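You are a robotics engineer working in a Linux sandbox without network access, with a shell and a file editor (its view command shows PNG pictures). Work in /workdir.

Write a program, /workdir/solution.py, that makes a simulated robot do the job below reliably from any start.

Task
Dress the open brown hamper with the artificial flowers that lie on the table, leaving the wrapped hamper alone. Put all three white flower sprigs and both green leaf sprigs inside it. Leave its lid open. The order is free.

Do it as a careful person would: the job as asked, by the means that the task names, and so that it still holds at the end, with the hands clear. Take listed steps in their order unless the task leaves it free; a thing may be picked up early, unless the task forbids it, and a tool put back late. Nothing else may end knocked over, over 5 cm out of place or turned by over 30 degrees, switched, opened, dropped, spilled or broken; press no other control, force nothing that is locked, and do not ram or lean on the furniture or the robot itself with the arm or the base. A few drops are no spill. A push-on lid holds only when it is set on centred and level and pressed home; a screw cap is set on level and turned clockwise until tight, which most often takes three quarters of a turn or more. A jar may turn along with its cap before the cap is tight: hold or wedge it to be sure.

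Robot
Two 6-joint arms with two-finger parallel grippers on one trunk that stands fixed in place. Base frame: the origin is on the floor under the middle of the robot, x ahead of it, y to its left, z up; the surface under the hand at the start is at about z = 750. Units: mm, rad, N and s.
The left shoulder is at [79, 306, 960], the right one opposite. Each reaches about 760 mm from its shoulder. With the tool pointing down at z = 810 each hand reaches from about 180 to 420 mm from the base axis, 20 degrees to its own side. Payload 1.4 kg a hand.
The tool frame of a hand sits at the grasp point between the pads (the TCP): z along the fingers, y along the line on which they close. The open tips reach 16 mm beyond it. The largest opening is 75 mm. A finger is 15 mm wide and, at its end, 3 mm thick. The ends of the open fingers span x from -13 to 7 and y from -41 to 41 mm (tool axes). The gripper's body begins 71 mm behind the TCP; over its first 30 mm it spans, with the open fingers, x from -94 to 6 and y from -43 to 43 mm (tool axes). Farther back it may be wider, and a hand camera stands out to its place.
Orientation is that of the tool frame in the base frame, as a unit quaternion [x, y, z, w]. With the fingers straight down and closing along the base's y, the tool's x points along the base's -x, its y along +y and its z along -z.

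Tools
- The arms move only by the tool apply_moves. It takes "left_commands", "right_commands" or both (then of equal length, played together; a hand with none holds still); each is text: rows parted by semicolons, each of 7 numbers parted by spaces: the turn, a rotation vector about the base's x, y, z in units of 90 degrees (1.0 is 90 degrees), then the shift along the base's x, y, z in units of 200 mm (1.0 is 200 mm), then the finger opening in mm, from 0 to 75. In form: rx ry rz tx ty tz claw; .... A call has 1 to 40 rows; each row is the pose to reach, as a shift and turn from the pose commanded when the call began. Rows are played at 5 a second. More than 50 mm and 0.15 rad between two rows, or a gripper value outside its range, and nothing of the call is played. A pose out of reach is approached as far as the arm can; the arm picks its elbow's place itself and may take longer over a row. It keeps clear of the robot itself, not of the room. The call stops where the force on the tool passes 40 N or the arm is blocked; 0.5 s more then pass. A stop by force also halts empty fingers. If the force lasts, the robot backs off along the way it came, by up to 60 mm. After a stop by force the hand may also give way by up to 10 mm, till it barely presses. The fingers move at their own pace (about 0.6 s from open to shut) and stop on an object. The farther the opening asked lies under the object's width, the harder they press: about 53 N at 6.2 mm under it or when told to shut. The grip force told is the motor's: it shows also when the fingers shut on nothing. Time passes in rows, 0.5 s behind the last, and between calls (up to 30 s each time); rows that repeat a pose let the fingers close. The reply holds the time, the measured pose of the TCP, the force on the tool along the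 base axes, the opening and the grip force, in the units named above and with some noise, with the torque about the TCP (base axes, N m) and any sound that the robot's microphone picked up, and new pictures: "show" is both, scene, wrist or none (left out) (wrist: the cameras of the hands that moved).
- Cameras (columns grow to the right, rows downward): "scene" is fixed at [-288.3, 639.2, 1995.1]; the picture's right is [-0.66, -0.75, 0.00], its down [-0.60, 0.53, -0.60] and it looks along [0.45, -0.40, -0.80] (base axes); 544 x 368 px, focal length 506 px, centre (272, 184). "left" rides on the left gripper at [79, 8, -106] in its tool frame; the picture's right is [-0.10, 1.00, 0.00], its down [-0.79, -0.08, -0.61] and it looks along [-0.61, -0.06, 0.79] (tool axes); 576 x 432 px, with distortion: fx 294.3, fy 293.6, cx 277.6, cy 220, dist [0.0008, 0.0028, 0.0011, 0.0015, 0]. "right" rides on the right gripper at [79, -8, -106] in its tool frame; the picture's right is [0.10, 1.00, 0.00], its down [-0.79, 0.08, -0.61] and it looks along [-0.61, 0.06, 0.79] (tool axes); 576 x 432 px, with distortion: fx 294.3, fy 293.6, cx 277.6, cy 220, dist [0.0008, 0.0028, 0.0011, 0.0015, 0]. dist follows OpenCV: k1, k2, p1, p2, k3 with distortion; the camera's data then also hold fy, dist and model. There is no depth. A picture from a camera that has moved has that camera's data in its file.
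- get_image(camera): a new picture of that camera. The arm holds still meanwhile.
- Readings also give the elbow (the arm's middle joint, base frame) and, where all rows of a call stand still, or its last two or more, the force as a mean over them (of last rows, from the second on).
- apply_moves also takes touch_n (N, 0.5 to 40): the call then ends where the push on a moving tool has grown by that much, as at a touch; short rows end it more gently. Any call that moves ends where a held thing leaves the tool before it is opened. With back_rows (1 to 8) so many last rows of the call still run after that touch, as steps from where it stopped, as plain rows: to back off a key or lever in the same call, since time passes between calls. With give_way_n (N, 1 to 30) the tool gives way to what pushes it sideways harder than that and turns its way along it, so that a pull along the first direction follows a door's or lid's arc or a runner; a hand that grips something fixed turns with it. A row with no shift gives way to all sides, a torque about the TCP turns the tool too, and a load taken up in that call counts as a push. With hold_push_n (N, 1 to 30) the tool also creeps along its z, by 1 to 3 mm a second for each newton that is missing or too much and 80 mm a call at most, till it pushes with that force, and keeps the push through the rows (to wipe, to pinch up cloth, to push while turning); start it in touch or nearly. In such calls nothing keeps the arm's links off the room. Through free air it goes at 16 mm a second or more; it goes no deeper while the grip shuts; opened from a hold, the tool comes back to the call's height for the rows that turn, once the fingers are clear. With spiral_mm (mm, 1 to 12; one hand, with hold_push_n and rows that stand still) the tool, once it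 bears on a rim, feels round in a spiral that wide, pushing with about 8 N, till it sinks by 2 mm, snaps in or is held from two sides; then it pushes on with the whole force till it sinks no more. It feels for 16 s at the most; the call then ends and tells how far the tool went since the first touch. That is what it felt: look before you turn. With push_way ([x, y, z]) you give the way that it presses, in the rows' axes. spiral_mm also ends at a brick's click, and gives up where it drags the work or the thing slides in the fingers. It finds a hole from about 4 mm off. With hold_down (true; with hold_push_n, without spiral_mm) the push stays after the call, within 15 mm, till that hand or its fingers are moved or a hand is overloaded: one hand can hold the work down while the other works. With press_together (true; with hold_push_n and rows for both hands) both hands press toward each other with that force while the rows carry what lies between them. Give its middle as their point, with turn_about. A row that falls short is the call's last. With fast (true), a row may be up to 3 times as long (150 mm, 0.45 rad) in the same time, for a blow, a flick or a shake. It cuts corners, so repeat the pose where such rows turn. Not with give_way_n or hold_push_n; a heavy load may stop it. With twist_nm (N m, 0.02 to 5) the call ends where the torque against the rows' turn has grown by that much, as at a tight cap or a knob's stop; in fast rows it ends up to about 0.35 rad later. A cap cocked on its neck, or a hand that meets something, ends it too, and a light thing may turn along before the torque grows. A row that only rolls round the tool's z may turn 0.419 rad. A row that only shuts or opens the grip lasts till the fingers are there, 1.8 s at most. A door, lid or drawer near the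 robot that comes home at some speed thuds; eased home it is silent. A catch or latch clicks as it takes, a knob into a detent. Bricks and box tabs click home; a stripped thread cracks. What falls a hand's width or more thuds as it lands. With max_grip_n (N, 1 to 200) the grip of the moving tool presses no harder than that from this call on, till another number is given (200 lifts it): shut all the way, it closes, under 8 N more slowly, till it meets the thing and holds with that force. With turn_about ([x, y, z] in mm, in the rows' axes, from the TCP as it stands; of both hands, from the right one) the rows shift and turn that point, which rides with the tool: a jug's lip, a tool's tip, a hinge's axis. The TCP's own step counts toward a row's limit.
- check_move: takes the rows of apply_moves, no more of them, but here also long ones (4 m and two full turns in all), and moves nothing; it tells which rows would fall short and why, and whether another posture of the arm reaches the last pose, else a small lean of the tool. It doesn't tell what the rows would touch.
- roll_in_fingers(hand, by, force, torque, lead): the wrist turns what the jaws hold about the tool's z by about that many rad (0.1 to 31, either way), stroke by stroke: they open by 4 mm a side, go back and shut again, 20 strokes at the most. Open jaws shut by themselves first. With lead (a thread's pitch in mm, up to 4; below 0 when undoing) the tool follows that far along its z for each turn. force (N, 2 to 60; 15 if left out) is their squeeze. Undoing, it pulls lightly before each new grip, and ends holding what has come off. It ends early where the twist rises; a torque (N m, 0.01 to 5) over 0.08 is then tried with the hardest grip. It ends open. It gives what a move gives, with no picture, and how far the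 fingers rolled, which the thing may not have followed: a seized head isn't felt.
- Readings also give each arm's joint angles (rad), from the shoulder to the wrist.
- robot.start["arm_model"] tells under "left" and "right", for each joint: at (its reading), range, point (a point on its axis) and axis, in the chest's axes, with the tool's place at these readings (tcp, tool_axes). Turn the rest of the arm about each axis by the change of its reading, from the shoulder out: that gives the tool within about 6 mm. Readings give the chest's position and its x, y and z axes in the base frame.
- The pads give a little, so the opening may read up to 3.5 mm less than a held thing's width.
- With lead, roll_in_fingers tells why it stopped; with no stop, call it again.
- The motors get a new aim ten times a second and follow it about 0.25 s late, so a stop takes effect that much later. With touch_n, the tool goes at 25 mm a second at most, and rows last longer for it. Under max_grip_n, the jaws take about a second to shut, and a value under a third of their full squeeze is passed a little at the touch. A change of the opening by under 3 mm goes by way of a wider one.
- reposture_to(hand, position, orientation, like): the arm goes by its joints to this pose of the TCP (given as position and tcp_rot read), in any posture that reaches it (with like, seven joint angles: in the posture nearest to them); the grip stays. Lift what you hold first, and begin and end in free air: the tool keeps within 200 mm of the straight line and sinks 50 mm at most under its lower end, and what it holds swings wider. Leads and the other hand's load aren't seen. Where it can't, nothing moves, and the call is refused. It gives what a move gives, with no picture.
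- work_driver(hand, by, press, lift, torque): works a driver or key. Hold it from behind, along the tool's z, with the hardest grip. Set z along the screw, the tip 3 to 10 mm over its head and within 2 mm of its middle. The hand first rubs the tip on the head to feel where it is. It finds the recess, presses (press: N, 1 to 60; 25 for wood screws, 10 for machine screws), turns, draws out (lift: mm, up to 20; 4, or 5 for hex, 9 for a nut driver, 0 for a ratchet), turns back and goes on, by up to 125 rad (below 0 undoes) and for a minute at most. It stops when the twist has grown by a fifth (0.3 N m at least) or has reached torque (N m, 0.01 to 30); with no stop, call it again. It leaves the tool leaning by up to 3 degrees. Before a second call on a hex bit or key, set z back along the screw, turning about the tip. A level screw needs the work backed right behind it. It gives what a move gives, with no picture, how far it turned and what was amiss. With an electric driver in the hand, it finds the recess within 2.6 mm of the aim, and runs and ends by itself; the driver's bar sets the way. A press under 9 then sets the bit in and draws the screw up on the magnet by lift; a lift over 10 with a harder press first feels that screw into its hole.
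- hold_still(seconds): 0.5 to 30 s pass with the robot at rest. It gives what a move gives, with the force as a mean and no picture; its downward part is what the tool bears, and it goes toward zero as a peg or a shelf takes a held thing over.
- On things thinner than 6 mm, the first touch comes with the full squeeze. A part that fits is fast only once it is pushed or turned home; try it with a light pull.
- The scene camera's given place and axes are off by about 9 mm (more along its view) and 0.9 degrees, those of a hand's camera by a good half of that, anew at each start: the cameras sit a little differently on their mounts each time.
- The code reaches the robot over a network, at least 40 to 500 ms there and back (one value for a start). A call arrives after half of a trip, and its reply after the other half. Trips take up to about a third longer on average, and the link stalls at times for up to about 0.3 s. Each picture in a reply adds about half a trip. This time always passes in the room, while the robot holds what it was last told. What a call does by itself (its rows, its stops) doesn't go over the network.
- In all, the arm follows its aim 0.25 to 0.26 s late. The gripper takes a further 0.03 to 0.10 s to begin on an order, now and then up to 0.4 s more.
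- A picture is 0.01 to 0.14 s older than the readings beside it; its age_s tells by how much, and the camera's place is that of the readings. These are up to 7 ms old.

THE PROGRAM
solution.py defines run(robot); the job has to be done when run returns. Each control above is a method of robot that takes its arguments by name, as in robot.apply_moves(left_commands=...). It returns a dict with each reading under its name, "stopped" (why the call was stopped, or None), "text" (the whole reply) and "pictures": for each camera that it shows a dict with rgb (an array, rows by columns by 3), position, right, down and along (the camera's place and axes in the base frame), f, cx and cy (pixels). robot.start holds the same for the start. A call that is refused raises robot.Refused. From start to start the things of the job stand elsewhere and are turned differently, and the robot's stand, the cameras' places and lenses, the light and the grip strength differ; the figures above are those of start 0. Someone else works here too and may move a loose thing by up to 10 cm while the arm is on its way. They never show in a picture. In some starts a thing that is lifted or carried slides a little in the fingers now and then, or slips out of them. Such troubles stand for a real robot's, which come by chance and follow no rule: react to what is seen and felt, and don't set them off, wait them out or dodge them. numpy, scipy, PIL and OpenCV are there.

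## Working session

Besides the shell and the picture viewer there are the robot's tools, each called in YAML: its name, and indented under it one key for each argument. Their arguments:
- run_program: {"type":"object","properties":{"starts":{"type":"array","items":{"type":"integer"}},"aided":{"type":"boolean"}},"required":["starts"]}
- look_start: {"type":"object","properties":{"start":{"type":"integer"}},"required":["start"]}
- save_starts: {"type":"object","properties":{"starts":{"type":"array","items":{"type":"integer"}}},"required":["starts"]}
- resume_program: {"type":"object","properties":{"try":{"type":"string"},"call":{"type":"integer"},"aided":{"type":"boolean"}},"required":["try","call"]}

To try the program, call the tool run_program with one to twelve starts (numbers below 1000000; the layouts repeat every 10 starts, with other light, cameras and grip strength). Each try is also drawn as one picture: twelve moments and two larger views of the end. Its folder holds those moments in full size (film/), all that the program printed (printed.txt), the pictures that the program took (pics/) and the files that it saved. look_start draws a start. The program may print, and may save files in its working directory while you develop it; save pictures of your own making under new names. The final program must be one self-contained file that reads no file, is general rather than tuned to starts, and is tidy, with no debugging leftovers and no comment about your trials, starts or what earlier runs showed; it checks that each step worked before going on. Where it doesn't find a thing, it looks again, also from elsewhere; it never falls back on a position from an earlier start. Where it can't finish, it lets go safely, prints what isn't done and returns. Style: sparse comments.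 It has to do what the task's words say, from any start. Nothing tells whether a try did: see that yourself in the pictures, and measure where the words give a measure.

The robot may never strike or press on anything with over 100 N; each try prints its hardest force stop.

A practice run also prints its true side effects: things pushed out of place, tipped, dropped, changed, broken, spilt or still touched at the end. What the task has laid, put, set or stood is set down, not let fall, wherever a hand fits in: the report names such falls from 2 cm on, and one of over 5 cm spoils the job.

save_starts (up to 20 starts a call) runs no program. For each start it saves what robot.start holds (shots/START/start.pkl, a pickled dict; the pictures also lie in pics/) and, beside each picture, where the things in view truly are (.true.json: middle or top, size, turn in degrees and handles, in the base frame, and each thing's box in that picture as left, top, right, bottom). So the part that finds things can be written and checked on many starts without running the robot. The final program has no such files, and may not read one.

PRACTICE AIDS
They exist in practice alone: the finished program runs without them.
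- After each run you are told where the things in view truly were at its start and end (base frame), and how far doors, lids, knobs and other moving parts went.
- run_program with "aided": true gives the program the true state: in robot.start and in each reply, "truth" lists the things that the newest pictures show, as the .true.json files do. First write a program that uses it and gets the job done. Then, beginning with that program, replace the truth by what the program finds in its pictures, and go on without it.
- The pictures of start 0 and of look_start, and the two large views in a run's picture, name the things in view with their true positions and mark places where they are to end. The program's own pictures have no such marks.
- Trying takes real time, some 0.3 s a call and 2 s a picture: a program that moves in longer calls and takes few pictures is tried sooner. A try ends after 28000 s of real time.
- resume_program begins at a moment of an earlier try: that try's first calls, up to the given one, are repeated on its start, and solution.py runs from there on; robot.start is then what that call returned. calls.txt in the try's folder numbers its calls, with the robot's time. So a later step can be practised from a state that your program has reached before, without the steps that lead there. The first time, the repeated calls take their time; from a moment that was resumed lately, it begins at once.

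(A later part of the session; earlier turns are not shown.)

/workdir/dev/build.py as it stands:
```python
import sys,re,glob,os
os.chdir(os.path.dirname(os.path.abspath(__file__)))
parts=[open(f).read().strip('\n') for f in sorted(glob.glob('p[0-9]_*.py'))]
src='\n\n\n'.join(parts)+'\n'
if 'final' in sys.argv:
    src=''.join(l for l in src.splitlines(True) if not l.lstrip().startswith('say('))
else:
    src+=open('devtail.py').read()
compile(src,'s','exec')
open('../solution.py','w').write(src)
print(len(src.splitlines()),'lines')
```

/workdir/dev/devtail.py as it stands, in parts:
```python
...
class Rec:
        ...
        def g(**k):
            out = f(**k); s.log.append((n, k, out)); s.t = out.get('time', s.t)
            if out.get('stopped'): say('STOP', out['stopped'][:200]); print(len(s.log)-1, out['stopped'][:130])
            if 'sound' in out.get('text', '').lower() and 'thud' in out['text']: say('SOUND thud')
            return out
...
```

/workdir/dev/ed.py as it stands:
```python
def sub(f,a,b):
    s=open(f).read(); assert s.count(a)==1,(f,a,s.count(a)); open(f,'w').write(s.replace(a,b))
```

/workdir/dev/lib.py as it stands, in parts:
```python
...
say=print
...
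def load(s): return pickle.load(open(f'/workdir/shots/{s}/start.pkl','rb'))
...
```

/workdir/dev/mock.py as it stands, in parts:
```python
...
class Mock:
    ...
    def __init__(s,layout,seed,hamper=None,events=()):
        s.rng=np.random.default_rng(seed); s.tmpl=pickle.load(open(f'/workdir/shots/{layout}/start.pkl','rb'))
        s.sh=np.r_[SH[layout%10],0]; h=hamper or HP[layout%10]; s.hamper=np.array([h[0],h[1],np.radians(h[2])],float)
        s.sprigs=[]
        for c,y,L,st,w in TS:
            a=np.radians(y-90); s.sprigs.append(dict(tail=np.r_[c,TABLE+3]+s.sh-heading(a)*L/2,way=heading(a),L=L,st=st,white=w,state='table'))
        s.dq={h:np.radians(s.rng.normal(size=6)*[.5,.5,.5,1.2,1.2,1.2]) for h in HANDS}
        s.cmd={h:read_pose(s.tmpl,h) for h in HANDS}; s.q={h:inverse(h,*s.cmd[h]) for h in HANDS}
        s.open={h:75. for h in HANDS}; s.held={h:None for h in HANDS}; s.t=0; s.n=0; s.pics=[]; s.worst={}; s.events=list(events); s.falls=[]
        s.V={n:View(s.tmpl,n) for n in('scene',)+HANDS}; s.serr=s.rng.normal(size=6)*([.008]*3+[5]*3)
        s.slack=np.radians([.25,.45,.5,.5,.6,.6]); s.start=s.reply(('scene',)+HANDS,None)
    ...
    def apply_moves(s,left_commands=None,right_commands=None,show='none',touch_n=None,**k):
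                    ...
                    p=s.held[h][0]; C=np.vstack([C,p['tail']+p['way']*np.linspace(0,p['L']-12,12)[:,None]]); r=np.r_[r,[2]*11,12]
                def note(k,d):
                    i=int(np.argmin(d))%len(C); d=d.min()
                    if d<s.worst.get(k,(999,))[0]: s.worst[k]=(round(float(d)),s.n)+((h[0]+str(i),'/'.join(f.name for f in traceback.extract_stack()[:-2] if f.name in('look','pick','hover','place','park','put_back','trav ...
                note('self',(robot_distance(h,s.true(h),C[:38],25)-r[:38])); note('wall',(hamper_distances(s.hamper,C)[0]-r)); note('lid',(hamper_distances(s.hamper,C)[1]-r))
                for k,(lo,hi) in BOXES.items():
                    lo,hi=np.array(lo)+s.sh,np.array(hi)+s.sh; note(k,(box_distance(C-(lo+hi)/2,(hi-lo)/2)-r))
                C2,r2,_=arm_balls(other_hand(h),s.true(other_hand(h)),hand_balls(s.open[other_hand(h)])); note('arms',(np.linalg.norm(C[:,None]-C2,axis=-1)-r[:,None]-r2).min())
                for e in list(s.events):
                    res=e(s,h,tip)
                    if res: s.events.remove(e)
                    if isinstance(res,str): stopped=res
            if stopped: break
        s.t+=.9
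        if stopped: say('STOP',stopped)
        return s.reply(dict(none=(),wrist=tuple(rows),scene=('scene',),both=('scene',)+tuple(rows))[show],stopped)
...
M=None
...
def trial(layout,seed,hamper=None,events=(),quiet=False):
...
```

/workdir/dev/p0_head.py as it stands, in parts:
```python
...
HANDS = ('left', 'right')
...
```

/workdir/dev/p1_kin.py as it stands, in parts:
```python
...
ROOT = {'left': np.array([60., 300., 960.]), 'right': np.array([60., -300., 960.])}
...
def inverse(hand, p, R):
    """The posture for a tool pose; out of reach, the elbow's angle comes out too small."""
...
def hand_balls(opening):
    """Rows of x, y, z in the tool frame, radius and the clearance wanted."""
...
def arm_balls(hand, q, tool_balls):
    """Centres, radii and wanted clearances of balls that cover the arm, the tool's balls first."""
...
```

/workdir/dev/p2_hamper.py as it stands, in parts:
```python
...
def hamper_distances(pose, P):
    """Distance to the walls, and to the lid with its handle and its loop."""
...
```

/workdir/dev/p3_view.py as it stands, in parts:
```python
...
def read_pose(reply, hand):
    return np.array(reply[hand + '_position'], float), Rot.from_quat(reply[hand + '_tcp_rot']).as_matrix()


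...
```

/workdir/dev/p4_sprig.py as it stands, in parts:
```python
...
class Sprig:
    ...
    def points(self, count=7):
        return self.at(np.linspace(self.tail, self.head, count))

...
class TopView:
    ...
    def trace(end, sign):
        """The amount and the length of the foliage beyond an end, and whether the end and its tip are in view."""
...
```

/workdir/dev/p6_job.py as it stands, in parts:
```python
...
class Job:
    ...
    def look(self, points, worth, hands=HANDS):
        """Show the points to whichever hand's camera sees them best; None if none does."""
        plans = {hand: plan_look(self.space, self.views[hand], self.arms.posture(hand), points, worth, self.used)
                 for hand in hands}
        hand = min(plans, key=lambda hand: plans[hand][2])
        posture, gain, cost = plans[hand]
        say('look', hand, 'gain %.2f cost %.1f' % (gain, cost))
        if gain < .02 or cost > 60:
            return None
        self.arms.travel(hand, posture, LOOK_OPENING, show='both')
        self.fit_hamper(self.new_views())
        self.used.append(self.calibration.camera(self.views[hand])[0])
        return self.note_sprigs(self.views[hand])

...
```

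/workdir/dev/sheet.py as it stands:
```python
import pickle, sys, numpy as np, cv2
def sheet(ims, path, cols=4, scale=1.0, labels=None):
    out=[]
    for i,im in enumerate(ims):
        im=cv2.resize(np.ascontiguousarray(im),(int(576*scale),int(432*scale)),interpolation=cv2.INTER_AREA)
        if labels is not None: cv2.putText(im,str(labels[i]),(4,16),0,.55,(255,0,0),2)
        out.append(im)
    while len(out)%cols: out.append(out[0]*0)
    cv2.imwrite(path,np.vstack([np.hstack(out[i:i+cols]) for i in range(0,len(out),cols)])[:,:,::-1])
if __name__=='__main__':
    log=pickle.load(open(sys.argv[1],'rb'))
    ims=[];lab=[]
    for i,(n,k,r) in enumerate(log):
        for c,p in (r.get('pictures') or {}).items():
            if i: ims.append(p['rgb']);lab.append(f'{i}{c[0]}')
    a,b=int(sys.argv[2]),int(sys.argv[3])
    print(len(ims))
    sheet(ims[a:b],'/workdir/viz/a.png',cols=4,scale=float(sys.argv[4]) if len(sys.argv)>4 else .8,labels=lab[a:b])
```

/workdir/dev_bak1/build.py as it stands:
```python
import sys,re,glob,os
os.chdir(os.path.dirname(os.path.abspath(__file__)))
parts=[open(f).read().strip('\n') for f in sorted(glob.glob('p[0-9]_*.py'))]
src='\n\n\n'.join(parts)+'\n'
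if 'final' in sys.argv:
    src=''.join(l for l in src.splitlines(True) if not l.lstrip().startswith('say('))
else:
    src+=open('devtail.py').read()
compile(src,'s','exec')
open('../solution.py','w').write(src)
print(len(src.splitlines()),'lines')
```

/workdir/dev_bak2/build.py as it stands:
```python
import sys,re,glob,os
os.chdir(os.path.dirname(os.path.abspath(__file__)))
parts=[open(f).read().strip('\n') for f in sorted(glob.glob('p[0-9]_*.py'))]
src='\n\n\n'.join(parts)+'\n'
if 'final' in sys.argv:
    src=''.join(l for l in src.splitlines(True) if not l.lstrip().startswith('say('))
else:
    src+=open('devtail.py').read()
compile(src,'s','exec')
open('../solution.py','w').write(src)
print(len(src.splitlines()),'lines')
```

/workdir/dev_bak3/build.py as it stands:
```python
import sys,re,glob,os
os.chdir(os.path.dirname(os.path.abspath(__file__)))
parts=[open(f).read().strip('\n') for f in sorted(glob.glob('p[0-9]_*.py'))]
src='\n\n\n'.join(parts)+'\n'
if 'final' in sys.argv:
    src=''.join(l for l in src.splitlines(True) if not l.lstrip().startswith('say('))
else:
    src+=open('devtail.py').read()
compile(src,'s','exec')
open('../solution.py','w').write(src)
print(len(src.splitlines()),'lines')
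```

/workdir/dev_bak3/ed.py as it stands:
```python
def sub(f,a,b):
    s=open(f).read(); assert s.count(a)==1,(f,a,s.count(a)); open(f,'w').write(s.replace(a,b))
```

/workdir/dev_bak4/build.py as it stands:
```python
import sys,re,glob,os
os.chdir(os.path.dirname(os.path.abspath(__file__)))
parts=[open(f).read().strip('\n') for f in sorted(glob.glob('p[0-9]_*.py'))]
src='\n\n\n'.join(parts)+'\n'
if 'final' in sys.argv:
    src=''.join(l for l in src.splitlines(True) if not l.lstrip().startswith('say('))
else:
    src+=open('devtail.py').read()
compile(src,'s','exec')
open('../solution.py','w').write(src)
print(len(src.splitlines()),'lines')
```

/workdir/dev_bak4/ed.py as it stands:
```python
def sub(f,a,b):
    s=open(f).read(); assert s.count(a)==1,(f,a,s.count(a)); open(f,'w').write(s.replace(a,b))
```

```bash
cd /workdir/dev; export OMP_NUM_THREADS=1; python3 - <<'E'
from ed import sub
sub('mock.py',"                for e in list(s.events):\n","                s.trace.setdefault(s.n,[]).append((hamper_distances(s.hamper,C)[1]-r).min())\n                for e in list(s.events):\n")
sub('mock.py',"s.falls=[]\n","s.falls=[]; s.trace={}\n")
E
cat > lidtrace.py <<'E'
import sys
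from mock import *
import mock
for a in sys.argv[1:]:
    out=io.StringIO()
    with contextlib.redirect_stdout(out): M=trial(int(a)%10,int(a))
    L=out.getvalue().splitlines(); print(L[-1])
    for n,t in M.trace.items():
        if min(t)<26:
            print(n,np.round(t).astype(int).tolist())
            for l in L:
                if l.startswith(f'[{n-1} ') and any(w in l for w in('transfer','place','path')): print('     ',l[:170])
E
python3 lidtrace.py 3 7
```

```text
RESULT 3 3 None 5 t277 calls 85 pics 47 cpu 59 {'joint': 9, 'self': (40, 2), 'wall': (13, 82), 'lid': (14, 14, 'r8', 'place/hover/travel', '[ 452 -107  952]'), 'organiser': (43, 43), 'wrapped': (39, 75), 'tin': (39, 77), 'jar': (126, 77), 'arms': (234, 15)} falls [9, 4, 7, 9, 9] []
8 [85, 83, 83, 84, 88, 93, 98, 101, 99, 91, 84, 79, 73, 65, 56, 43, 30, 24, 24]
      [7 t31] transfer right <[410. -96.] a180 L172 st131 r22 W> [95.1  1.9 -2.7 20.5  8.3] cost 9.3 False 2
      [7 t31] path 0.25 0.00 0.00
9 [20, 21, 24, 29, 32, 31, 31, 31]
13 [33, 33, 30, 28, 27, 29, 26, 20, 17, 16]
14 [14, 19, 36, 45, 44, 52, 54, 58, 64, 56, 54, 59, 68, 77, 88, 98, 112, 124, 138, 155, 174, 194, 205, 190]
      [13 t46] place [ 21.1  19.8 -24.    0.5  -3.6 -15.5   6.6] cost 3.0 crowding 0.39
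      [13 t46] path 0.37 0.05 1.00
17 [33, 30, 27, 25, 22, 19, 17]
18 [17]
19 [17, 17, 17]
20 [17, 21, 25, 28, 33, 38, 44, 51, 57, 54, 46, 42, 42]
65 [38, 35, 31, 28, 26, 25, 24]
66 [24]
67 [24, 24, 24]
68 [24, 26, 29, 33, 37, 41, 45, 51, 53, 44, 37, 35, 35]
80 [34, 31, 29, 27, 25, 22, 20]
81 [20]
82 [20, 20, 20]
83 [20, 24, 27, 30, 34, 39, 45, 51, 58, 57, 49, 46, 46]
RESULT 7 7 None 5 t291 calls 88 pics 49 cpu 83 {'joint': 9, 'self': (23, 40), 'wall': (13, 83), 'lid': (11, 62, 'l16', 'place/hover/travel', '[520 301 967]'), 'organiser': (10, 47, 'l49', 'place/hover/travel', '[ 603  325 1043]'), 'wrapped': (56, 79), 'tin': (44, 79), 'jar': (129, 78), 'arms': (270, 31)} falls [5, 1, 4, 3, 5] []
41 [90, 83, 77, 69, 60, 52, 48, 45, 42, 38, 36, 34, 36, 38, 41, 43, 30, 25, 25]
42 [23, 22, 26, 32, 37, 33, 31, 31]
46 [27, 27, 28, 31, 35, 32, 25, 21, 19]
47 [17, 13, 23, 43, 48, 45, 42, 42, 49, 62, 77, 92, 90, 92, 98, 108, 121, 135, 151, 167, 183, 199, 217, 234, 252, 260]
      [46 t152] place [ 3.  15.3 21.8  0.9 -2.3  2.5  3.6] cost 0.7 crowding 0.17
      [46 t152] path 0.60 0.39 2.25
      [46 t152] path 0.64 0.43 0.98
      [46 t152] path 0.42 0.21 5.00
56 [121, 106, 89, 74, 62, 51, 43, 35, 28, 26, 26, 24, 18, 16, 17, 16, 17, 17]
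57 [18, 19, 22, 28, 31, 27, 25, 25]
58 [24, 23, 22, 21, 22, 20, 19, 19, 19]
59 [19]
60 [19, 19, 19]
61 [19, 19, 22, 22, 23, 26, 30, 26, 21, 19]
62 [16, 11, 21, 27, 26, 27, 23, 27, 39, 54, 65, 64, 69, 79, 93, 109, 126, 145, 147, 134, 121]
      [61 t200] place [28.6 18.  -1.   0.1 -0.2 -8.2  1. ] cost 0.1 crowding 0.05
      [61 t200] path 0.57 0.36 0.00
      [61 t200] path 0.43 0.21 1.75
```

```bash
cd /workdir/dev; python3 build.py; tail -5 ../solution.py
```

```text
1453 lines
    REC = Rec(robot)
    try:
        _run(REC)
    finally:
        pickle.dump(REC.log, open('log.pkl', 'wb'))
```

run_program:
  starts: [21423,9787]
  aided: true

```text
start 21423: the program ran to its end; ended at 373 s after 101 calls; force stops 0; side effects: none; picture: runs/026_start21423/film.png
truly, at the start (base frame, mm): white flower sprig middle [428.0, 450.0, 757.0], turned 48.0 degrees; brown hamper middle [453.0, 121.0, 812.0], turned 93.0 degrees; white flower sprig middle [450.0, 402.0, 755.0], turned -90.0 degrees; white flower sprig middle [390.0, -202.0, 757.0], turned -3.0 degrees; leaf sprig middle [406.0, -100.0, 755.0], turned -90.0 degrees; leaf sprig middle [469.0, -239.0, 756.0], turned 4.0 degrees; tea tin lid middle [545.0, -420.0, 857.0], turned -90.0 degrees; tea tin middle [545.0, -420.0, 806.0], turned -90.0 degrees; lid middle [545.0, -505.0, 849.0], turned -90.0 degrees; large brocade gift tub middle [654.0, -258.0, 900.0], turned 7.0 degrees; orange marmalade jar middle [545.0, -505.0, 801.0], turned -90.0 degrees; lemon tart box middle [653.0, -204.0, 887.0], turned 5.0 degrees; sponge middle [570.0, 610.0, 766.0]; brown hamper lid middle [460.0, -13.0, 971.0], turned to 110.0 degrees (shut 0.0, open 110.0); prayer mat case middle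 [655.0, -111.0, 954.0], turned 21.0 degrees; lid middle [545.0, -590.0, 842.0], turned -90.0 degrees
truly, at the end (base frame, mm): white flower sprig middle [475.0, 134.0, 774.0], turned 106.0 degrees; brown hamper middle [453.0, 121.0, 812.0], turned 93.0 degrees; white flower sprig middle [478.0, 102.0, 765.0], turned -88.0 degrees; white flower sprig middle [479.0, 116.0, 764.0], turned -113.0 degrees; leaf sprig middle [445.0, 155.0, 772.0], turned 64.0 degrees; leaf sprig middle [460.0, 135.0, 763.0], turned -113.0 degrees; tea tin lid middle [545.0, -420.0, 857.0], turned -90.0 degrees; lid middle [545.0, -505.0, 849.0], turned -90.0 degrees; lid middle [545.0, -590.0, 842.0], turned -90.0 degrees; tea tin middle [545.0, -420.0, 806.0], turned -90.0 degrees; orange marmalade jar middle [545.0, -505.0, 801.0], turned -90.0 degrees; honey jar middle [545.0, -590.0, 798.0], turned -90.0 degrees
truly, parts that move: brown hamper lid turns from 0 (shut) to 110 (open) degrees: 110 at the start, 110 to 110 on the way, 110 at the end; packed hamper lid turns from 0 (shut) to 110 (open) degrees: 109.5 at the start, 109.5 to 109.5 on the way, 109.5 at the end; spray bottle trigger turns from 0 (shut) to 20 (open) degrees: -0 at the start, -0 to -0 on the way, -0 at the end
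Done: the sprigs are in the hamper

start 9787: the program ran to its end; ended at 385 s after 97 calls; force stops 0; side effects: none; picture: runs/026_start9787/film.png
truly, at the start (base frame, mm): white flower sprig middle [478.0, 350.0, 757.0], turned 48.0 degrees; brown hamper middle [445.0, 81.0, 812.0], turned -122.0 degrees; white flower sprig middle [500.0, 302.0, 755.0], turned -90.0 degrees; white flower sprig middle [440.0, -302.0, 757.0], turned -3.0 degrees; leaf sprig middle [456.0, -200.0, 755.0], turned -90.0 degrees; leaf sprig middle [519.0, -339.0, 756.0], turned 4.0 degrees; brown hamper lid middle [516.0, 194.0, 971.0], turned to 110.0 degrees (shut 0.0, open 110.0); sponge middle [620.0, 510.0, 766.0]; tea tin lid middle [595.0, -520.0, 857.0], turned -90.0 degrees; lemon tart box middle [703.0, -304.0, 887.0], turned 5.0 degrees; tea tin middle [595.0, -520.0, 806.0], turned -90.0 degrees; large brocade gift tub middle [704.0, -358.0, 900.0], turned 7.0 degrees; prayer mat case middle [705.0, -211.0, 954.0], turned 21.0 degrees; tape dispenser middle [695.0, 275.0, 895.0], turned -90.0 degrees; glue stick middle [700.0, 340.0, 1009.0], turned -90.0 degrees; orange marmalade jar middle [595.0, -605.0, 801.0], turned -90.0 degrees
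truly, at the end (base frame, mm): white flower sprig middle [428.0, 46.0, 764.0], turned 42.0 degrees; brown hamper middle [445.0, 81.0, 812.0], turned -122.0 degrees; white flower sprig middle [434.0, 24.0, 772.0], turned -131.0 degrees; white flower sprig middle [438.0, 73.0, 764.0], turned 52.0 degrees; leaf sprig middle [494.0, 98.0, 775.0], turned -110.0 degrees; leaf sprig middle [456.0, 96.0, 763.0], turned 71.0 degrees; tea tin lid middle [595.0, -520.0, 857.0], turned -90.0 degrees; brown hamper lid middle [516.0, 194.0, 971.0], turned to 110.0 degrees (shut 0.0, open 110.0); tea tin middle [595.0, -520.0, 806.0], turned -90.0 degrees; lid middle [595.0, -605.0, 849.0], turned -90.0 degrees
truly, parts that move: brown hamper lid turns from 0 (shut) to 110 (open) degrees: 110 at the start, 110 to 110 on the way, 110 at the end; packed hamper lid turns from 0 (shut) to 110 (open) degrees: 109.5 at the start, 109.5 to 109.5 on the way, 109.5 at the end
Done: the sprigs are in the hamper
```

```bash
cd /workdir/dev; cat lib.py | head -30; cat > clear.py <<'E'
from lib import *
import re
for d in sys.argv[1:]:
    L=pickle.load(open(d+'/log.pkl','rb')); S=[l for l in open(d+'/say.txt') if '] hamper [' in l]
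    st={}
    for l in S:
        v=np.array([float(x) for x in re.findall(r'-?\d+\.?\d*',l.split('hamper')[1])]); st[int(l[1:].split()[0])]=dict(pose=v[:3]*[1,1,1/57.3],left=np.radians(v[4:10]),right=np.radians(v[10:16]))
    aim={h:read_pose(L[0][2],h) for h in HANDS}; out=[]
    for i,(n,k,r) in enumerate(L):
        for h in HANDS:
            t=k.get(h+'_commands')
            if not t: continue
            R=np.array([[float(v) for v in x.split()] for x in t.split(';')]); p=aim[h][0]+R[:,3:6]*200; A=Rot.from_rotvec(R[:,:3]*np.pi/2).as_matrix()@aim[h][1]
            aim[h]=read_pose(r,h) if r['stopped'] else (p[-1],A[-1]); c=st[min([j for j in st if j>=i] or [max(st)])]
            C,rad,_=arm_balls(h,inverse(h,p,A)+c[h],hand_balls(R[-1,6])); w,l=hamper_distances(c['pose'],C); g=l-rad; j,b=np.unravel_index(g.argmin(),g.shape)
            if g.min()<25: out.append(f'{i}{h[0]}:{g.min():.0f}(row {j}/{len(R)} b{b} z{C[j,b,2]:.0f})')
    print(d[-14:],' '.join(out))
E
python3 clear.py ../runs/026_*; grep -h "look \|transfer" ../runs/026_start21423/say.txt | cut -c1-140
```

```text
import pickle,json,time,sys
import glob
exec('\n\n'.join(open(f).read() for f in sorted(glob.glob('/workdir/dev/p[0-9]_*.py'))))
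from sheet import sheet
say=print
np.set_printoptions(precision=1,suppress=True,linewidth=200)
HP={0:(304,102,-169),1:(398,138,-153),2:(400,134,-177),3:(453,121,93),4:(422,-1,-27),5:(467,49,-145),6:(453,45,-166),7:(445,81,-122),8:(391,136,-161),9:(423,13,-154)}
SH={0:(0,0),1:(50,0),2:(50,0),3:(50,50),4:(100,-50),5:(150,0),6:(150,0),7:(100,-50),8:(50,0),9:(100,-50)}
TS=(((378,400),48,182),((400,352),-90,159),((340,-252),-3,180),((356,-150),-90,167),((419,-289),4,212))
def load(s): return pickle.load(open(f'/workdir/shots/{s}/start.pkl','rb'))
def herr(p,s):
    h=HP[s%10];return np.array([p[0]-h[0],p[1]-h[1],(np.degrees(p[2])-h[2]+180)%360-180])
def serr(sp,s):
    m=sp.at((sp.tail+sp.head)/2)[:2];i=int(np.argmin([np.linalg.norm(m-np.add(t[0],SH[s%10])) for t in TS]));c,y,L=TS[i]
    return f"#{i} d{m-np.add(c,SH[s%10])} a{(np.degrees(sp.angle)-y+90+180)%360-180:.0f} L{sp.head-sp.tail:.0f}/{L} stem{sp.neck-sp.tail:.0f} g{sp.grips[0]-sp.tail:.0f}..{sp.grips[-1]-sp.tail:.0f} r{sp.room} {'WHOLE' if sp.whole else ''}"
def draw(v,cam,pose=None,sprigs=(),hid=False):
    im=v.image.clip(0,255).astype(np.uint8).copy()
    if hid: im[cv2.Canny(v.hidden.astype(np.uint8)*255,1,2)>0]=(255,0,0)
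    if pose is not None:
        for _,uv,_ in hamper_outlines(v,cam,pose): cv2.polylines(im,[uv.astype(np.int32)],True,(0,255,255),1)
    for s in sprigs:
        off=heading(s.angle+np.pi/2)*7
        for t,c in((s.tail,(255,0,0)),(s.neck,(255,160,0)),(s.head,(0,0,255) if s.whole else (255,0,255))):
            a,b=v.project(cam,np.array([s.at(t)-off,s.at(t)+off])+UP*4)[0].astype(int);cv2.line(im,tuple(a),tuple(b),c,2)
        for u in v.project(cam,s.at(s.grips)+UP*4+off)[0].astype(int): cv2.circle(im,tuple(u),1,(0,200,255),-1)
    return im
026_start21423 28r:22(row 6/7 b33 z1070) 29r:22(row 0/1 b33 z1071) 30r:22(row 0/3 b33 z1071) 31r:23(row 0/13 b33 z1076) 43r:24(row 20/22 b24 z1077) 44r:18(row 12/14 b24 z1061) 45r:23(row 0/11 b24 z1065) 47r:16(row 6/7 b32 z1053) 48r:18(row 0/1 b32 z1058) 49r:18(row 0/3 b32 z1058) 50r:19(row 0/12 b32 z1064) 53r:17(row 15/17 b7 z940) 54r:17(row 0/8 b7 z940) 58r:18(row 8/9 b7 z937) 59r:18(row 0/24 b7 z948) 62r:17(row 6/7 b33 z1076) 63r:19(row 0/1 b33 z1083) 64r:19(row 0/3 b33 z1083) 65r:20(row 0/12 b32 z1073)
/026_start9787 26l:23(row 13/15 b14 z941) 27l:24(row 0/11 b14 z944) 31l:23(row 8/10 b14 z939) 32l:16(row 4/21 b17 z1050) 61l:15(row 16/18 b15 z936) 62l:17(row 0/8 b16 z943) 63l:19(row 8/9 b32 z1078) 64l:18(row 0/1 b32 z1078) 65l:18(row 0/3 b32 z1078) 66l:20(row 0/10 b32 z1082) 67l:15(row 1/20 b16 z971)
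[0 t0] look left gain 0.80 cost -15.6
[4 t23] look right gain 0.86 cost -16.5
[8 t41] look left gain 0.86 cost -16.2
[13 t65] transfer right <[ 385. -205.] a269 L187 st139 r22 W> [ 71.7   0.3 -14.5   0.4   1. ] cost 2.2 False 0
[31 t127] look right gain 0.98 cost -18.5
[34 t141] transfer right <[ 454. -234.] a273 L214 st155 r22 W> [ 60.    0.6 -12.4  10.4   5.7] cost 5.2 False 1
[50 t194] look right gain 1.00 cost -18.9
[52 t207] transfer right <[399. -96.] a179 L167 st124 r22 W> [91.6  1.3 -2.2 18.9  7.2] cost 9.5 False 2
[65 t250] look left gain 1.00 cost -19.6
[69 t268] look left gain 0.93 cost -16.8
[70 t272] transfer left <[429. 471.] a319 L162 st112 r22 W> [77.5  0.7  3.9 10.5  0.8] cost 1.5 False 0
[84 t317] look left gain 0.99 cost -18.4
[86 t327] transfer left <[439. 415.] a178 L162 st120 r22 W> [84.6  1.3  9.4  1.5  3.9] cost 1.0 False 0
```

View /workdir/runs/026_start21423/film.png

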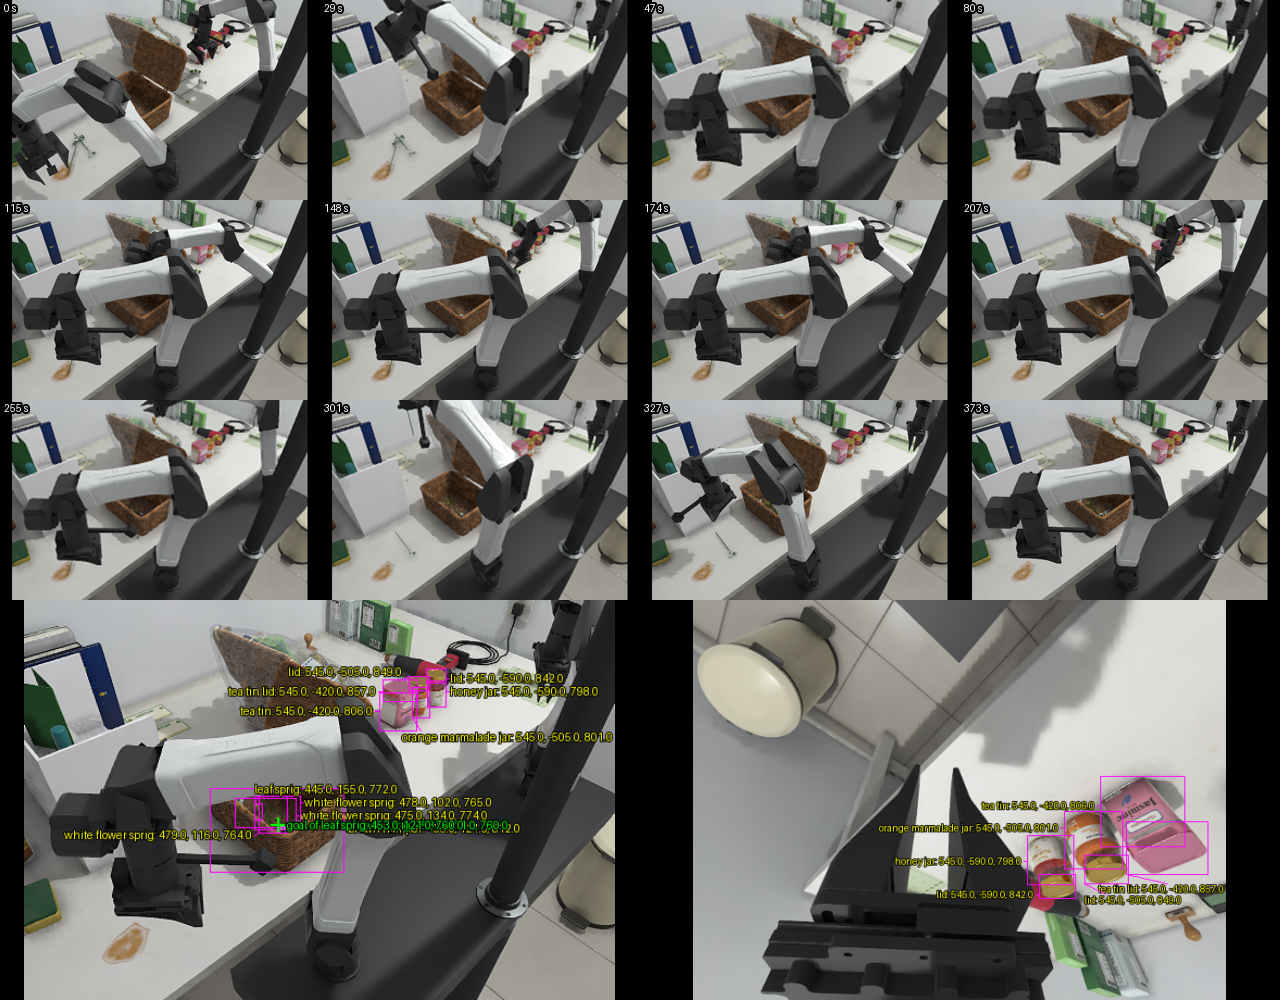

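```bash
cd /workdir/dev; sed -i 's/if g.min()<25:/if g.min()<float(os.environ.get("LIM",25)) and i<int(os.environ.get("UPTO",999)):/; s/^import re/import re,os/' clear.py; LIM=200 UPTO=18 python3 clear.py ../runs/026_start21423; head -32 ../runs/026_start21423/say.txt | cut -c1-190
```

```text
026_start21423 1r:158(row 3/17 b8 z982) 4l:91(row 17/19 b14 z1142) 5l:95(row 0/15 b14 z1149) 8r:102(row 14/16 b1 z1074) 9r:111(row 0/18 b1 z1077) 12l:64(row 18/19 b9 z1138) 13l:61(row 14/18 b24 z1054) 14l:59(row 16/19 b9 z1127) 15l:62(row 0/19 b10 z1159)
[0 t0] locate [448.4 118.9   1.7] 0.4243500307202339
[0 t0] found [<[401. 497.] a318 L85 st63 r22>]
[0 t0] found [<[ 470. -244.] a274 L210 st151 r22 W>, <[ 390. -206.] a269 L181 st132 r22 W>, <[ 400. -104.] a177 L180 st124 r22>]
[0 t0] look left gain 0.80 cost -15.6
[0 t0] path -0.00 -0.00 0.37
[2 t14] path -0.00 -0.00 0.80
[4 t23] hamper [448.3 118.   92.6] share 0.93 [array([ 0.2,  1.3,  0.4,  1.1, -0. , -1.5]), array([-0.1, -0.1, -0.1, -0.3,  0.3,  0.5])]
[4 t23] found []
[4 t23] look right gain 0.86 cost -16.5
[4 t23] path -0.00 -0.00 1.64
[6 t33] path -0.00 -0.00 1.27
[8 t41] hamper [453.9 123.8  93.1] share 0.85 [array([ 0.7,  1.4,  0.3,  0.9,  0.2, -1.6]), array([-0.5, -1. , -0.4,  1.2, -0.4,  0.3])]
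[8 t41] found []
[8 t41] look left gain 0.86 cost -16.2
[8 t41] path -0.00 -0.00 0.67
[10 t51] path -0.00 -0.00 0.00
[13 t65] hamper [449.6 122.8  93. ] share 0.95 [array([ 1.2,  1.3,  0.2,  1.6,  0.2, -0.5]), array([-0.5, -1.1, -0.3,  1.6, -0.4,  0.1])]
[13 t65] found [<[ 468. -244.] a274 L225 st164 r22 W>, <[ 385. -205.] a269 L187 st139 r22 W>, <[ 400. -101.] a180 L172 st127 r22 W>]
[13 t65] transfer right <[ 385. -205.] a269 L187 st139 r22 W> [ 71.7   0.3 -14.5   0.4   1. ] cost 2.2 False 0
[13 t65] path -0.00 -0.00 2.24
[16 t80] path -0.00 -0.00 0.40
[18 t90] hamper [450.7 122.7  92.8] share 0.82 [array([ 1.2,  1.4,  0.2,  1.6,  0.2, -0.4]), array([-0.5, -1.1, -0.3,  1.6, -0.5,  0.1])]
[18 t90] match -6 0.02 [67. 60. 54. 49. 24. 19. 52. 58. 64. 69. 72.]
[18 t90] again (array([-8.6,  6. ,  0. ]), 0)
[19 t93] hamper [450.7 122.7  92.8] share 0.00 [array([ 1.2,  1.4,  0.2,  1.6,  0.2, -0.4]), array([-0.5, -1.1, -0.3,  1.6, -0.5,  0.1])]
[19 t93] match 2 0.03 [69. 58. 51. 47. 34.  4. 37. 46. 51. 58. 66.]
[19 t93] again (array([ 2.2, -2. ,  0. ]), 0)
[19 t93] low [-8.7  3.7 29.6] offset -7.5
[20 t96] pressed [-4.   2.7  6.2] [-3.3  1.9 20. ] [-4.8, -4.9, 16.5]
[21 t96] eased [-5.3  3.4  1.4] [-1.7, 0.1, 6.4]
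[22 t98] grip 2.7 [-4.   3.   1.4]
[23 t100] place [ -8.6 -22.9 -21.6   0.   -2.6 -10.    5.1] cost 1.9 crowding 0.27
```

```bash
cd /workdir/dev; python3 - <<'E'
from ed import sub
sub('p6_job.py',"        hand = min(plans, key=lambda hand: plans[hand][2])\n","        side = np.average(points[:, 1], weights=worth)\n        hand = min(plans, key=lambda hand: plans[hand][2] + abs(side - ROOT[hand][1]) / 100)\n")
E
ls ../runs/024_start22534/pics/*.png | grep -v scene | xargs -n1 basename | sed 's/.png//' | tr '\n' ' '; cat sheet.py
```

```text
000_left 000_right 003_right 004_right 005_right 006_right 014_right 020_right 023_right 026_right 027_right 033_right 039_right 041_right 042_right 043_right 051_right 052_right 058_right 064_left 065_left 066_left 067_left 074_left 079_left 082_left 083_left 084_left 087_left 089_left 090_left 091_left 098_left 103_left 107_right 110_left import pickle, sys, numpy as np, cv2
def sheet(ims, path, cols=4, scale=1.0, labels=None):
    out=[]
    for i,im in enumerate(ims):
        im=cv2.resize(np.ascontiguousarray(im),(int(576*scale),int(432*scale)),interpolation=cv2.INTER_AREA)
        if labels is not None: cv2.putText(im,str(labels[i]),(4,16),0,.55,(255,0,0),2)
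        out.append(im)
    while len(out)%cols: out.append(out[0]*0)
    cv2.imwrite(path,np.vstack([np.hstack(out[i:i+cols]) for i in range(0,len(out),cols)])[:,:,::-1])
if __name__=='__main__':
    log=pickle.load(open(sys.argv[1],'rb'))
    ims=[];lab=[]
    for i,(n,k,r) in enumerate(log):
        for c,p in (r.get('pictures') or {}).items():
            if i: ims.append(p['rgb']);lab.append(f'{i}{c[0]}')
    a,b=int(sys.argv[2]),int(sys.argv[3])
    print(len(ims))
    sheet(ims[a:b],'/workdir/viz/a.png',cols=4,scale=float(sys.argv[4]) if len(sys.argv)>4 else .8,labels=lab[a:b])
```

```bash
cd /workdir/dev; python3 - <<'E'
from sheet import *
from PIL import Image
d='/workdir/runs/024_start22534/pics/'
N=['023_right','026_right','027_right','082_left','083_left','084_left','087_left','089_left','090_left']
ims=[np.array(Image.open(d+n+'.png').convert('RGB')) for n in N]
ims.append(np.array(Image.open('/workdir/runs/024_start20317/pics/104_right.png').convert('RGB'))); N.append('20317 104r')
sheet(ims,'/workdir/viz/a.png',cols=4,scale=.7,labels=N)
E
```

```text
(no output)
```

View /workdir/viz/a.png

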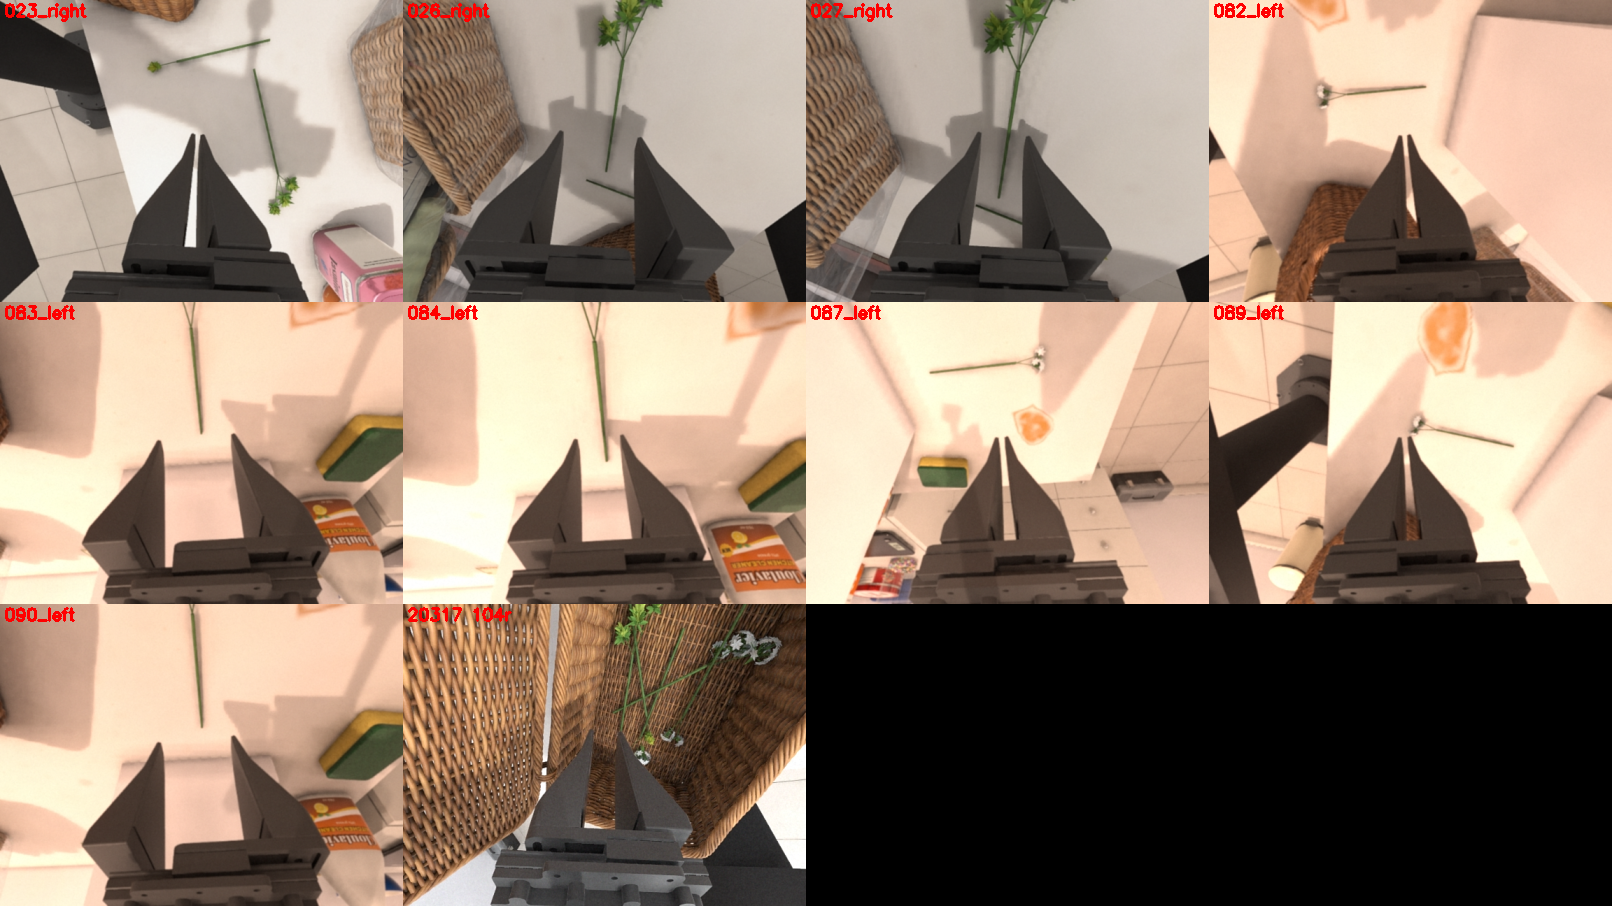

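```bash
cd /workdir/dev; cat p4_sprig.py; python3 - <<'E'
from lib import *
from PIL import Image
d='/workdir/runs/024_start22534/pics/'
for n in('082_left','083_left','084_left','090_left','091_left'):
    rgb=np.array(Image.open(d+n+'.png').convert('RGB')); im=rgb.astype(np.float32)+4; s=im[::4,::4].reshape(-1,3); lo,hi=s.min(1),s.max(1)
    g=s[(lo>.72*hi)&(lo>70)&(hi<255)]; print(n,len(g),np.round(np.median(g/g.mean(1,keepdims=True),0),3).tolist(),'table',rgb[100,200],'stem',rgb[100,270:300][rgb[100,270:300].sum(1).argmin()])
E
```

```text
# ---------------------------------------------------------------- sprigs

@dataclass(eq=False)
class Sprig:
    """A sprig on the table. Places along it are counted from the origin toward its head.

    The bare stem runs from tail to neck; at the grips on it, the fingers have that much room on either side.
    """
    origin: np.ndarray
    angle: float
    tail: float
    neck: float
    head: float
    whole: bool
    grips: np.ndarray
    room: float
    pattern: np.ndarray

    def at(self, s):
        return self.origin + np.asarray(s)[..., None] * heading(self.angle)

    def points(self, count=7):
        return self.at(np.linspace(self.tail, self.head, count))

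    def along(self, point):
        return dot(point - self.origin, heading(self.angle))

    def distance(self, point):
        return np.linalg.norm(point - self.at(np.clip(self.along(point), self.tail, self.head)), axis=-1)


class TopView:
    """A hand camera's picture laid flat on a level plane, at 1 mm a pixel."""

    def __init__(self, view, camera, height):
        rise = camera[0][2] - height - 4
        far = min(2.4 * rise, 620.)
        grid = np.stack(np.meshgrid(*(np.linspace(0, n, 9) for n in view.size)), -1).reshape(-1, 2)
        rays = unit(np.c_[(grid - view.centre) / view.focal, np.ones(len(grid))] @ camera[1].T)
        hits = camera[0][:2] + rays[:, :2] * np.minimum(rise / np.maximum(-rays[:, 2], 1e-3), far)[:, None]
        lo, hi = np.floor(hits.min(0)), np.ceil(hits.max(0)) + 2
        self.corner = np.r_[lo, height]
        self.places = np.dstack(np.broadcast_arrays(*np.meshgrid(*map(np.arange, lo, hi)), height + 4))
        uv, _ = view.project(camera, self.places)
        self.shown = lookup(np.ones(view.size[::-1]), uv) > .999
        self.shown &= np.linalg.norm(self.places - camera[0], axis=-1) < far
        flat = lookup(cv2.GaussianBlur(view.image, (0, 0), .7), uv, 1.)
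        colour = np.log(cv2.GaussianBlur(np.where(self.shown[..., None], flat, 1), (0, 0), .7))
        r, g, b = cv2.split(colour)
        self.green = (g - (r + b) / 2 > .06) & (g - r > .015) & (g - b > .03) & self.shown
        self.dark = cv2.morphologyEx(r, cv2.MORPH_CLOSE, disc(13)) - r
        behind = cv2.morphologyEx(colour, cv2.MORPH_CLOSE, disc(13))
        white = np.percentile(b[self.shown], 95) if self.shown.any() else 0
        near_green = cv2.dilate(self.green.astype(np.uint8), disc(7)) > 0
        fingers = (lookup(view.hidden, uv) > .5) & (r < white - .8) & ~near_green
        fingers = cv2.dilate(cv2.morphologyEx(fingers.astype(np.uint8), cv2.MORPH_OPEN, disc(3)), disc(7)) > 0
        self.bright = (behind[..., 0] > white - .85) & (behind[..., 1] > white - .95) & self.shown & ~fingers
        self.stem = self.green & (self.dark > .18)

    def strip(self, layer, origin, angle, reach=260, width=32):
        """The layer along a line: rows run across it, columns along it, with the origin in the middle."""
        c, s = np.cos(angle), np.sin(angle)
        x, y = origin[:2] - self.corner[:2]
        M = np.array([[c, -s, x - reach * c + width * s], [s, c, y - reach * s - width * c]])
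        return cv2.warpAffine(layer.astype(np.float32), M, (2 * reach + 1, 2 * width + 1),
                              flags=cv2.INTER_LINEAR | cv2.WARP_INVERSE_MAP)

    def pattern(self, origin, angle):
        """The green along a line, blurred; not a number where the table is hidden."""
        green = cv2.GaussianBlur(self.strip(self.green, origin, angle), (0, 0), 2.5)
        return np.where(self.strip(self.bright | self.green, origin, angle) > .5, green, np.nan)


def longest_run(values, gap):
    """Mask of the biggest group of values with no wider gap in it."""
    order = np.sort(values)
    group = max(np.split(order, np.flatnonzero(np.diff(order) > gap) + 1), key=len)
    return (values >= group[0]) & (values <= group[-1])


def stem_lines(top):
    """Straight, thin, green lines, each as its middle, its angle and half its length."""
    thin = top.stem & (cv2.dilate(cv2.morphologyEx(top.green.astype(np.uint8), cv2.MORPH_OPEN, disc(11)), disc(5)) == 0)
    points = top.places[thin] * [1, 1, 0] + UP * top.corner[2]
    angles = np.radians(np.arange(0, 180, 1.))
    lines = []
    for _ in range(14):
        if len(points) < 70:
            break
        offsets = (points - points.mean(0)) @ heading(angles + np.pi / 2).T
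        bins = ((offsets - offsets.min()) / 2).astype(int)
        votes = np.array([np.bincount(column, minlength=bins.max() + 2) for column in bins.T])
        k, offset = np.unravel_index(np.argmax(votes[:, :-1] + votes[:, 1:]), (len(votes), bins.max() + 1))
        angle, near = angles[k], (bins[:, k] == offset) | (bins[:, k] == offset + 1)
        for _ in range(3):
            near[near] = longest_run(points[near] @ heading(angle), 42)
            middle = points[near].mean(0)
            way = np.linalg.eigh((points[near] - middle).T @ (points[near] - middle))[1][:, -1]
            angle, used = np.arctan2(way[1], way[0]), near
            near = np.abs((points - middle) @ heading(angle + np.pi / 2)) < 3.5
        s = (points - middle) @ heading(angle)
        lo, hi = s[used].min(), s[used].max()
        if len(np.unique(np.round(s[used]))) >= 38 and used.sum() > 70:
            lines.append((middle + heading(angle) * (lo + hi) / 2, angle, (hi - lo) / 2))
        beside = np.abs((points - middle) @ heading(angle + np.pi / 2)) < 5
        points = points[~(used | (beside & (s > lo - 2) & (s < hi + 2)))]
    return lines


def describe_sprig(top, origin, angle, foreign):
    """Trace a sprig along a line; foreign marks the other stems. None if the line is no sprig."""
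    green, stem, bright, other, dark = (top.strip(layer, origin, angle)
                                        for layer in (top.green, top.stem, top.bright, foreign, top.dark))
    s = np.arange(green.shape[1]) - green.shape[1] // 2
    side = np.abs(np.arange(len(green)) - len(green) // 2)[:, None]
    clutter = ((green > .5) | ((dark > .4) & (bright > .5))) & (side > 4)
    room = np.where(clutter, side, 32).min(0)
    thickness = (dark * (side <= 3)).sum(0)
    open_table = (bright * (side == 8)).sum(0) > 1.5
    bare = ((stem * (side <= 2)).sum(0) > 1) & (room > 8) & open_table
    if bare.sum() < 30:
        return None
    bare &= thickness > .55 * np.median(thickness[bare])
    bare = cv2.morphologyEx(bare.astype(np.uint8)[None], cv2.MORPH_OPEN, np.ones((1, 7), np.uint8))[0] > 0
    if bare.sum() < 30:
        return None
    bare[bare] = longest_run(s[bare], 50)
    ends = s[bare].min(), s[bare].max()
    room = cv2.erode(np.where(bare, room, 0).astype(np.uint8)[None], np.ones((1, 23), np.uint8))[0]
    best = min(room.max(), 22)
    if best == 0:
        return None
    leaves = ((green > .5) | ((dark > .3) & (bright > .5))) & (other < .5)

    def trace(end, sign):
        """The amount and the length of the foliage beyond an end, and whether the end and its tip are in view."""
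        beyond = (s - end) * sign
        columns = (leaves & (side < 14 + .5 * beyond) & (beyond > 3) & (beyond < 95)).sum(0)
        reached = np.sort(np.r_[0, beyond[columns >= 3]])
        length = np.split(reached, np.flatnonzero(np.diff(reached) > 42) + 1)[0][-1]
        clear = [(bright * (side <= 6))[:, (beyond > at + 3) & (beyond <= at + 10)].sum() > 80 for at in (0, length)]
        return columns[beyond <= length].sum(), length, *clear

    traces = trace(ends[0], -1), trace(ends[1], 1)
    sign = 1 if traces[1][0] >= traces[0][0] else -1
    (_, _, tail_seen, _), (amount, length, _, head_seen) = traces[::sign]
    tail, neck = sign * np.array(ends[::sign])
    head = neck + length + 3
    behind = np.sort(tail - sign * s[((green * (side <= 2)).sum(0) > 1) & (sign * s <= tail)])
    tail -= np.split(np.r_[0, behind], np.flatnonzero(np.diff(np.r_[0, behind]) > 4) + 1)[0][-1]
    whole = amount > 40 and tail_seen and head_seen and 125 < head - tail < 245
    angle += np.pi * (sign < 0)
    grips = np.sort(sign * s[room >= best]).astype(float)
    return Sprig(origin, angle, tail - 1, neck, head, whole, grips, best, top.pattern(origin, angle))


def find_sprigs(top):
    lines = stem_lines(top)
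    masks = []
    for middle, angle, half in lines:
        ends = (middle + np.outer([-half, half], heading(angle)) - top.corner)[:, :2].round().astype(int)
        masks.append(cv2.line(np.zeros(top.green.shape, np.uint8), *map(tuple, ends.tolist()), 1, 7))
    sprigs = []
    for (middle, angle, _), own in zip(lines, masks):
        sprig = describe_sprig(top, middle, angle, sum(masks) - own > 0)
        if sprig and not any(known.distance(sprig.at(np.median(sprig.grips))) < 6 for known in sprigs):
            sprigs.append(sprig)
    return sprigs


def match_sprig(sprig, top, spot, tolerance):
    """The sprig as a nearer picture of the spot shows it, or None if it no longer lies there."""
    shifts = np.arange(-80, 81, 2)
    for middle, angle, _ in stem_lines(top):
        turn = (angle - sprig.angle + np.pi / 2) % np.pi - np.pi / 2
        way = heading(sprig.angle + turn)
        foot = middle + dot(spot - middle, way) * way
        if abs(turn) > .2 or np.linalg.norm((foot - spot)[:2]) > tolerance:
            continue
        origin = foot - sprig.along(spot) * way
        pattern = top.pattern(origin, sprig.angle + turn)
        moved = np.array([np.roll(pattern, -shift, 1) for shift in shifts])
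        amount = np.nansum(moved ** 2 + sprig.pattern ** 2, (1, 2)) + 1
        misfit = np.nansum((moved - sprig.pattern) ** 2, (1, 2)) / amount
        best = np.argmin(misfit + .1 * (shifts / 80) ** 2 + .0005 * np.abs(shifts))
        say('match', shifts[best], '%.2f' % misfit[best], (misfit[::8] * 100).round())
        if abs(shifts[best]) < tolerance + 10 and misfit[best] < .5:
            return replace(sprig, origin=origin + shifts[best] * way, angle=sprig.angle + turn)
    return None
082_left 1732 [1.1779999732971191, 0.9660000205039978, 0.8569999933242798] table [255 231 200] stem [253 229 202]
083_left 543 [1.1759999990463257, 0.9670000076293945, 0.8560000061988831] table [253 228 195] stem [110 112  60]
084_left 396 [1.1729999780654907, 0.9710000157356262, 0.8529999852180481] table [255 247 212] stem [113 118  62]
090_left 823 [1.1779999732971191, 0.9660000205039978, 0.8560000061988831] table [253 222 192] stem [108 106  61]
091_left 320 [1.1790000200271606, 0.9660000205039978, 0.8550000190734863] table [255 221 189] stem [100 107  53]
```

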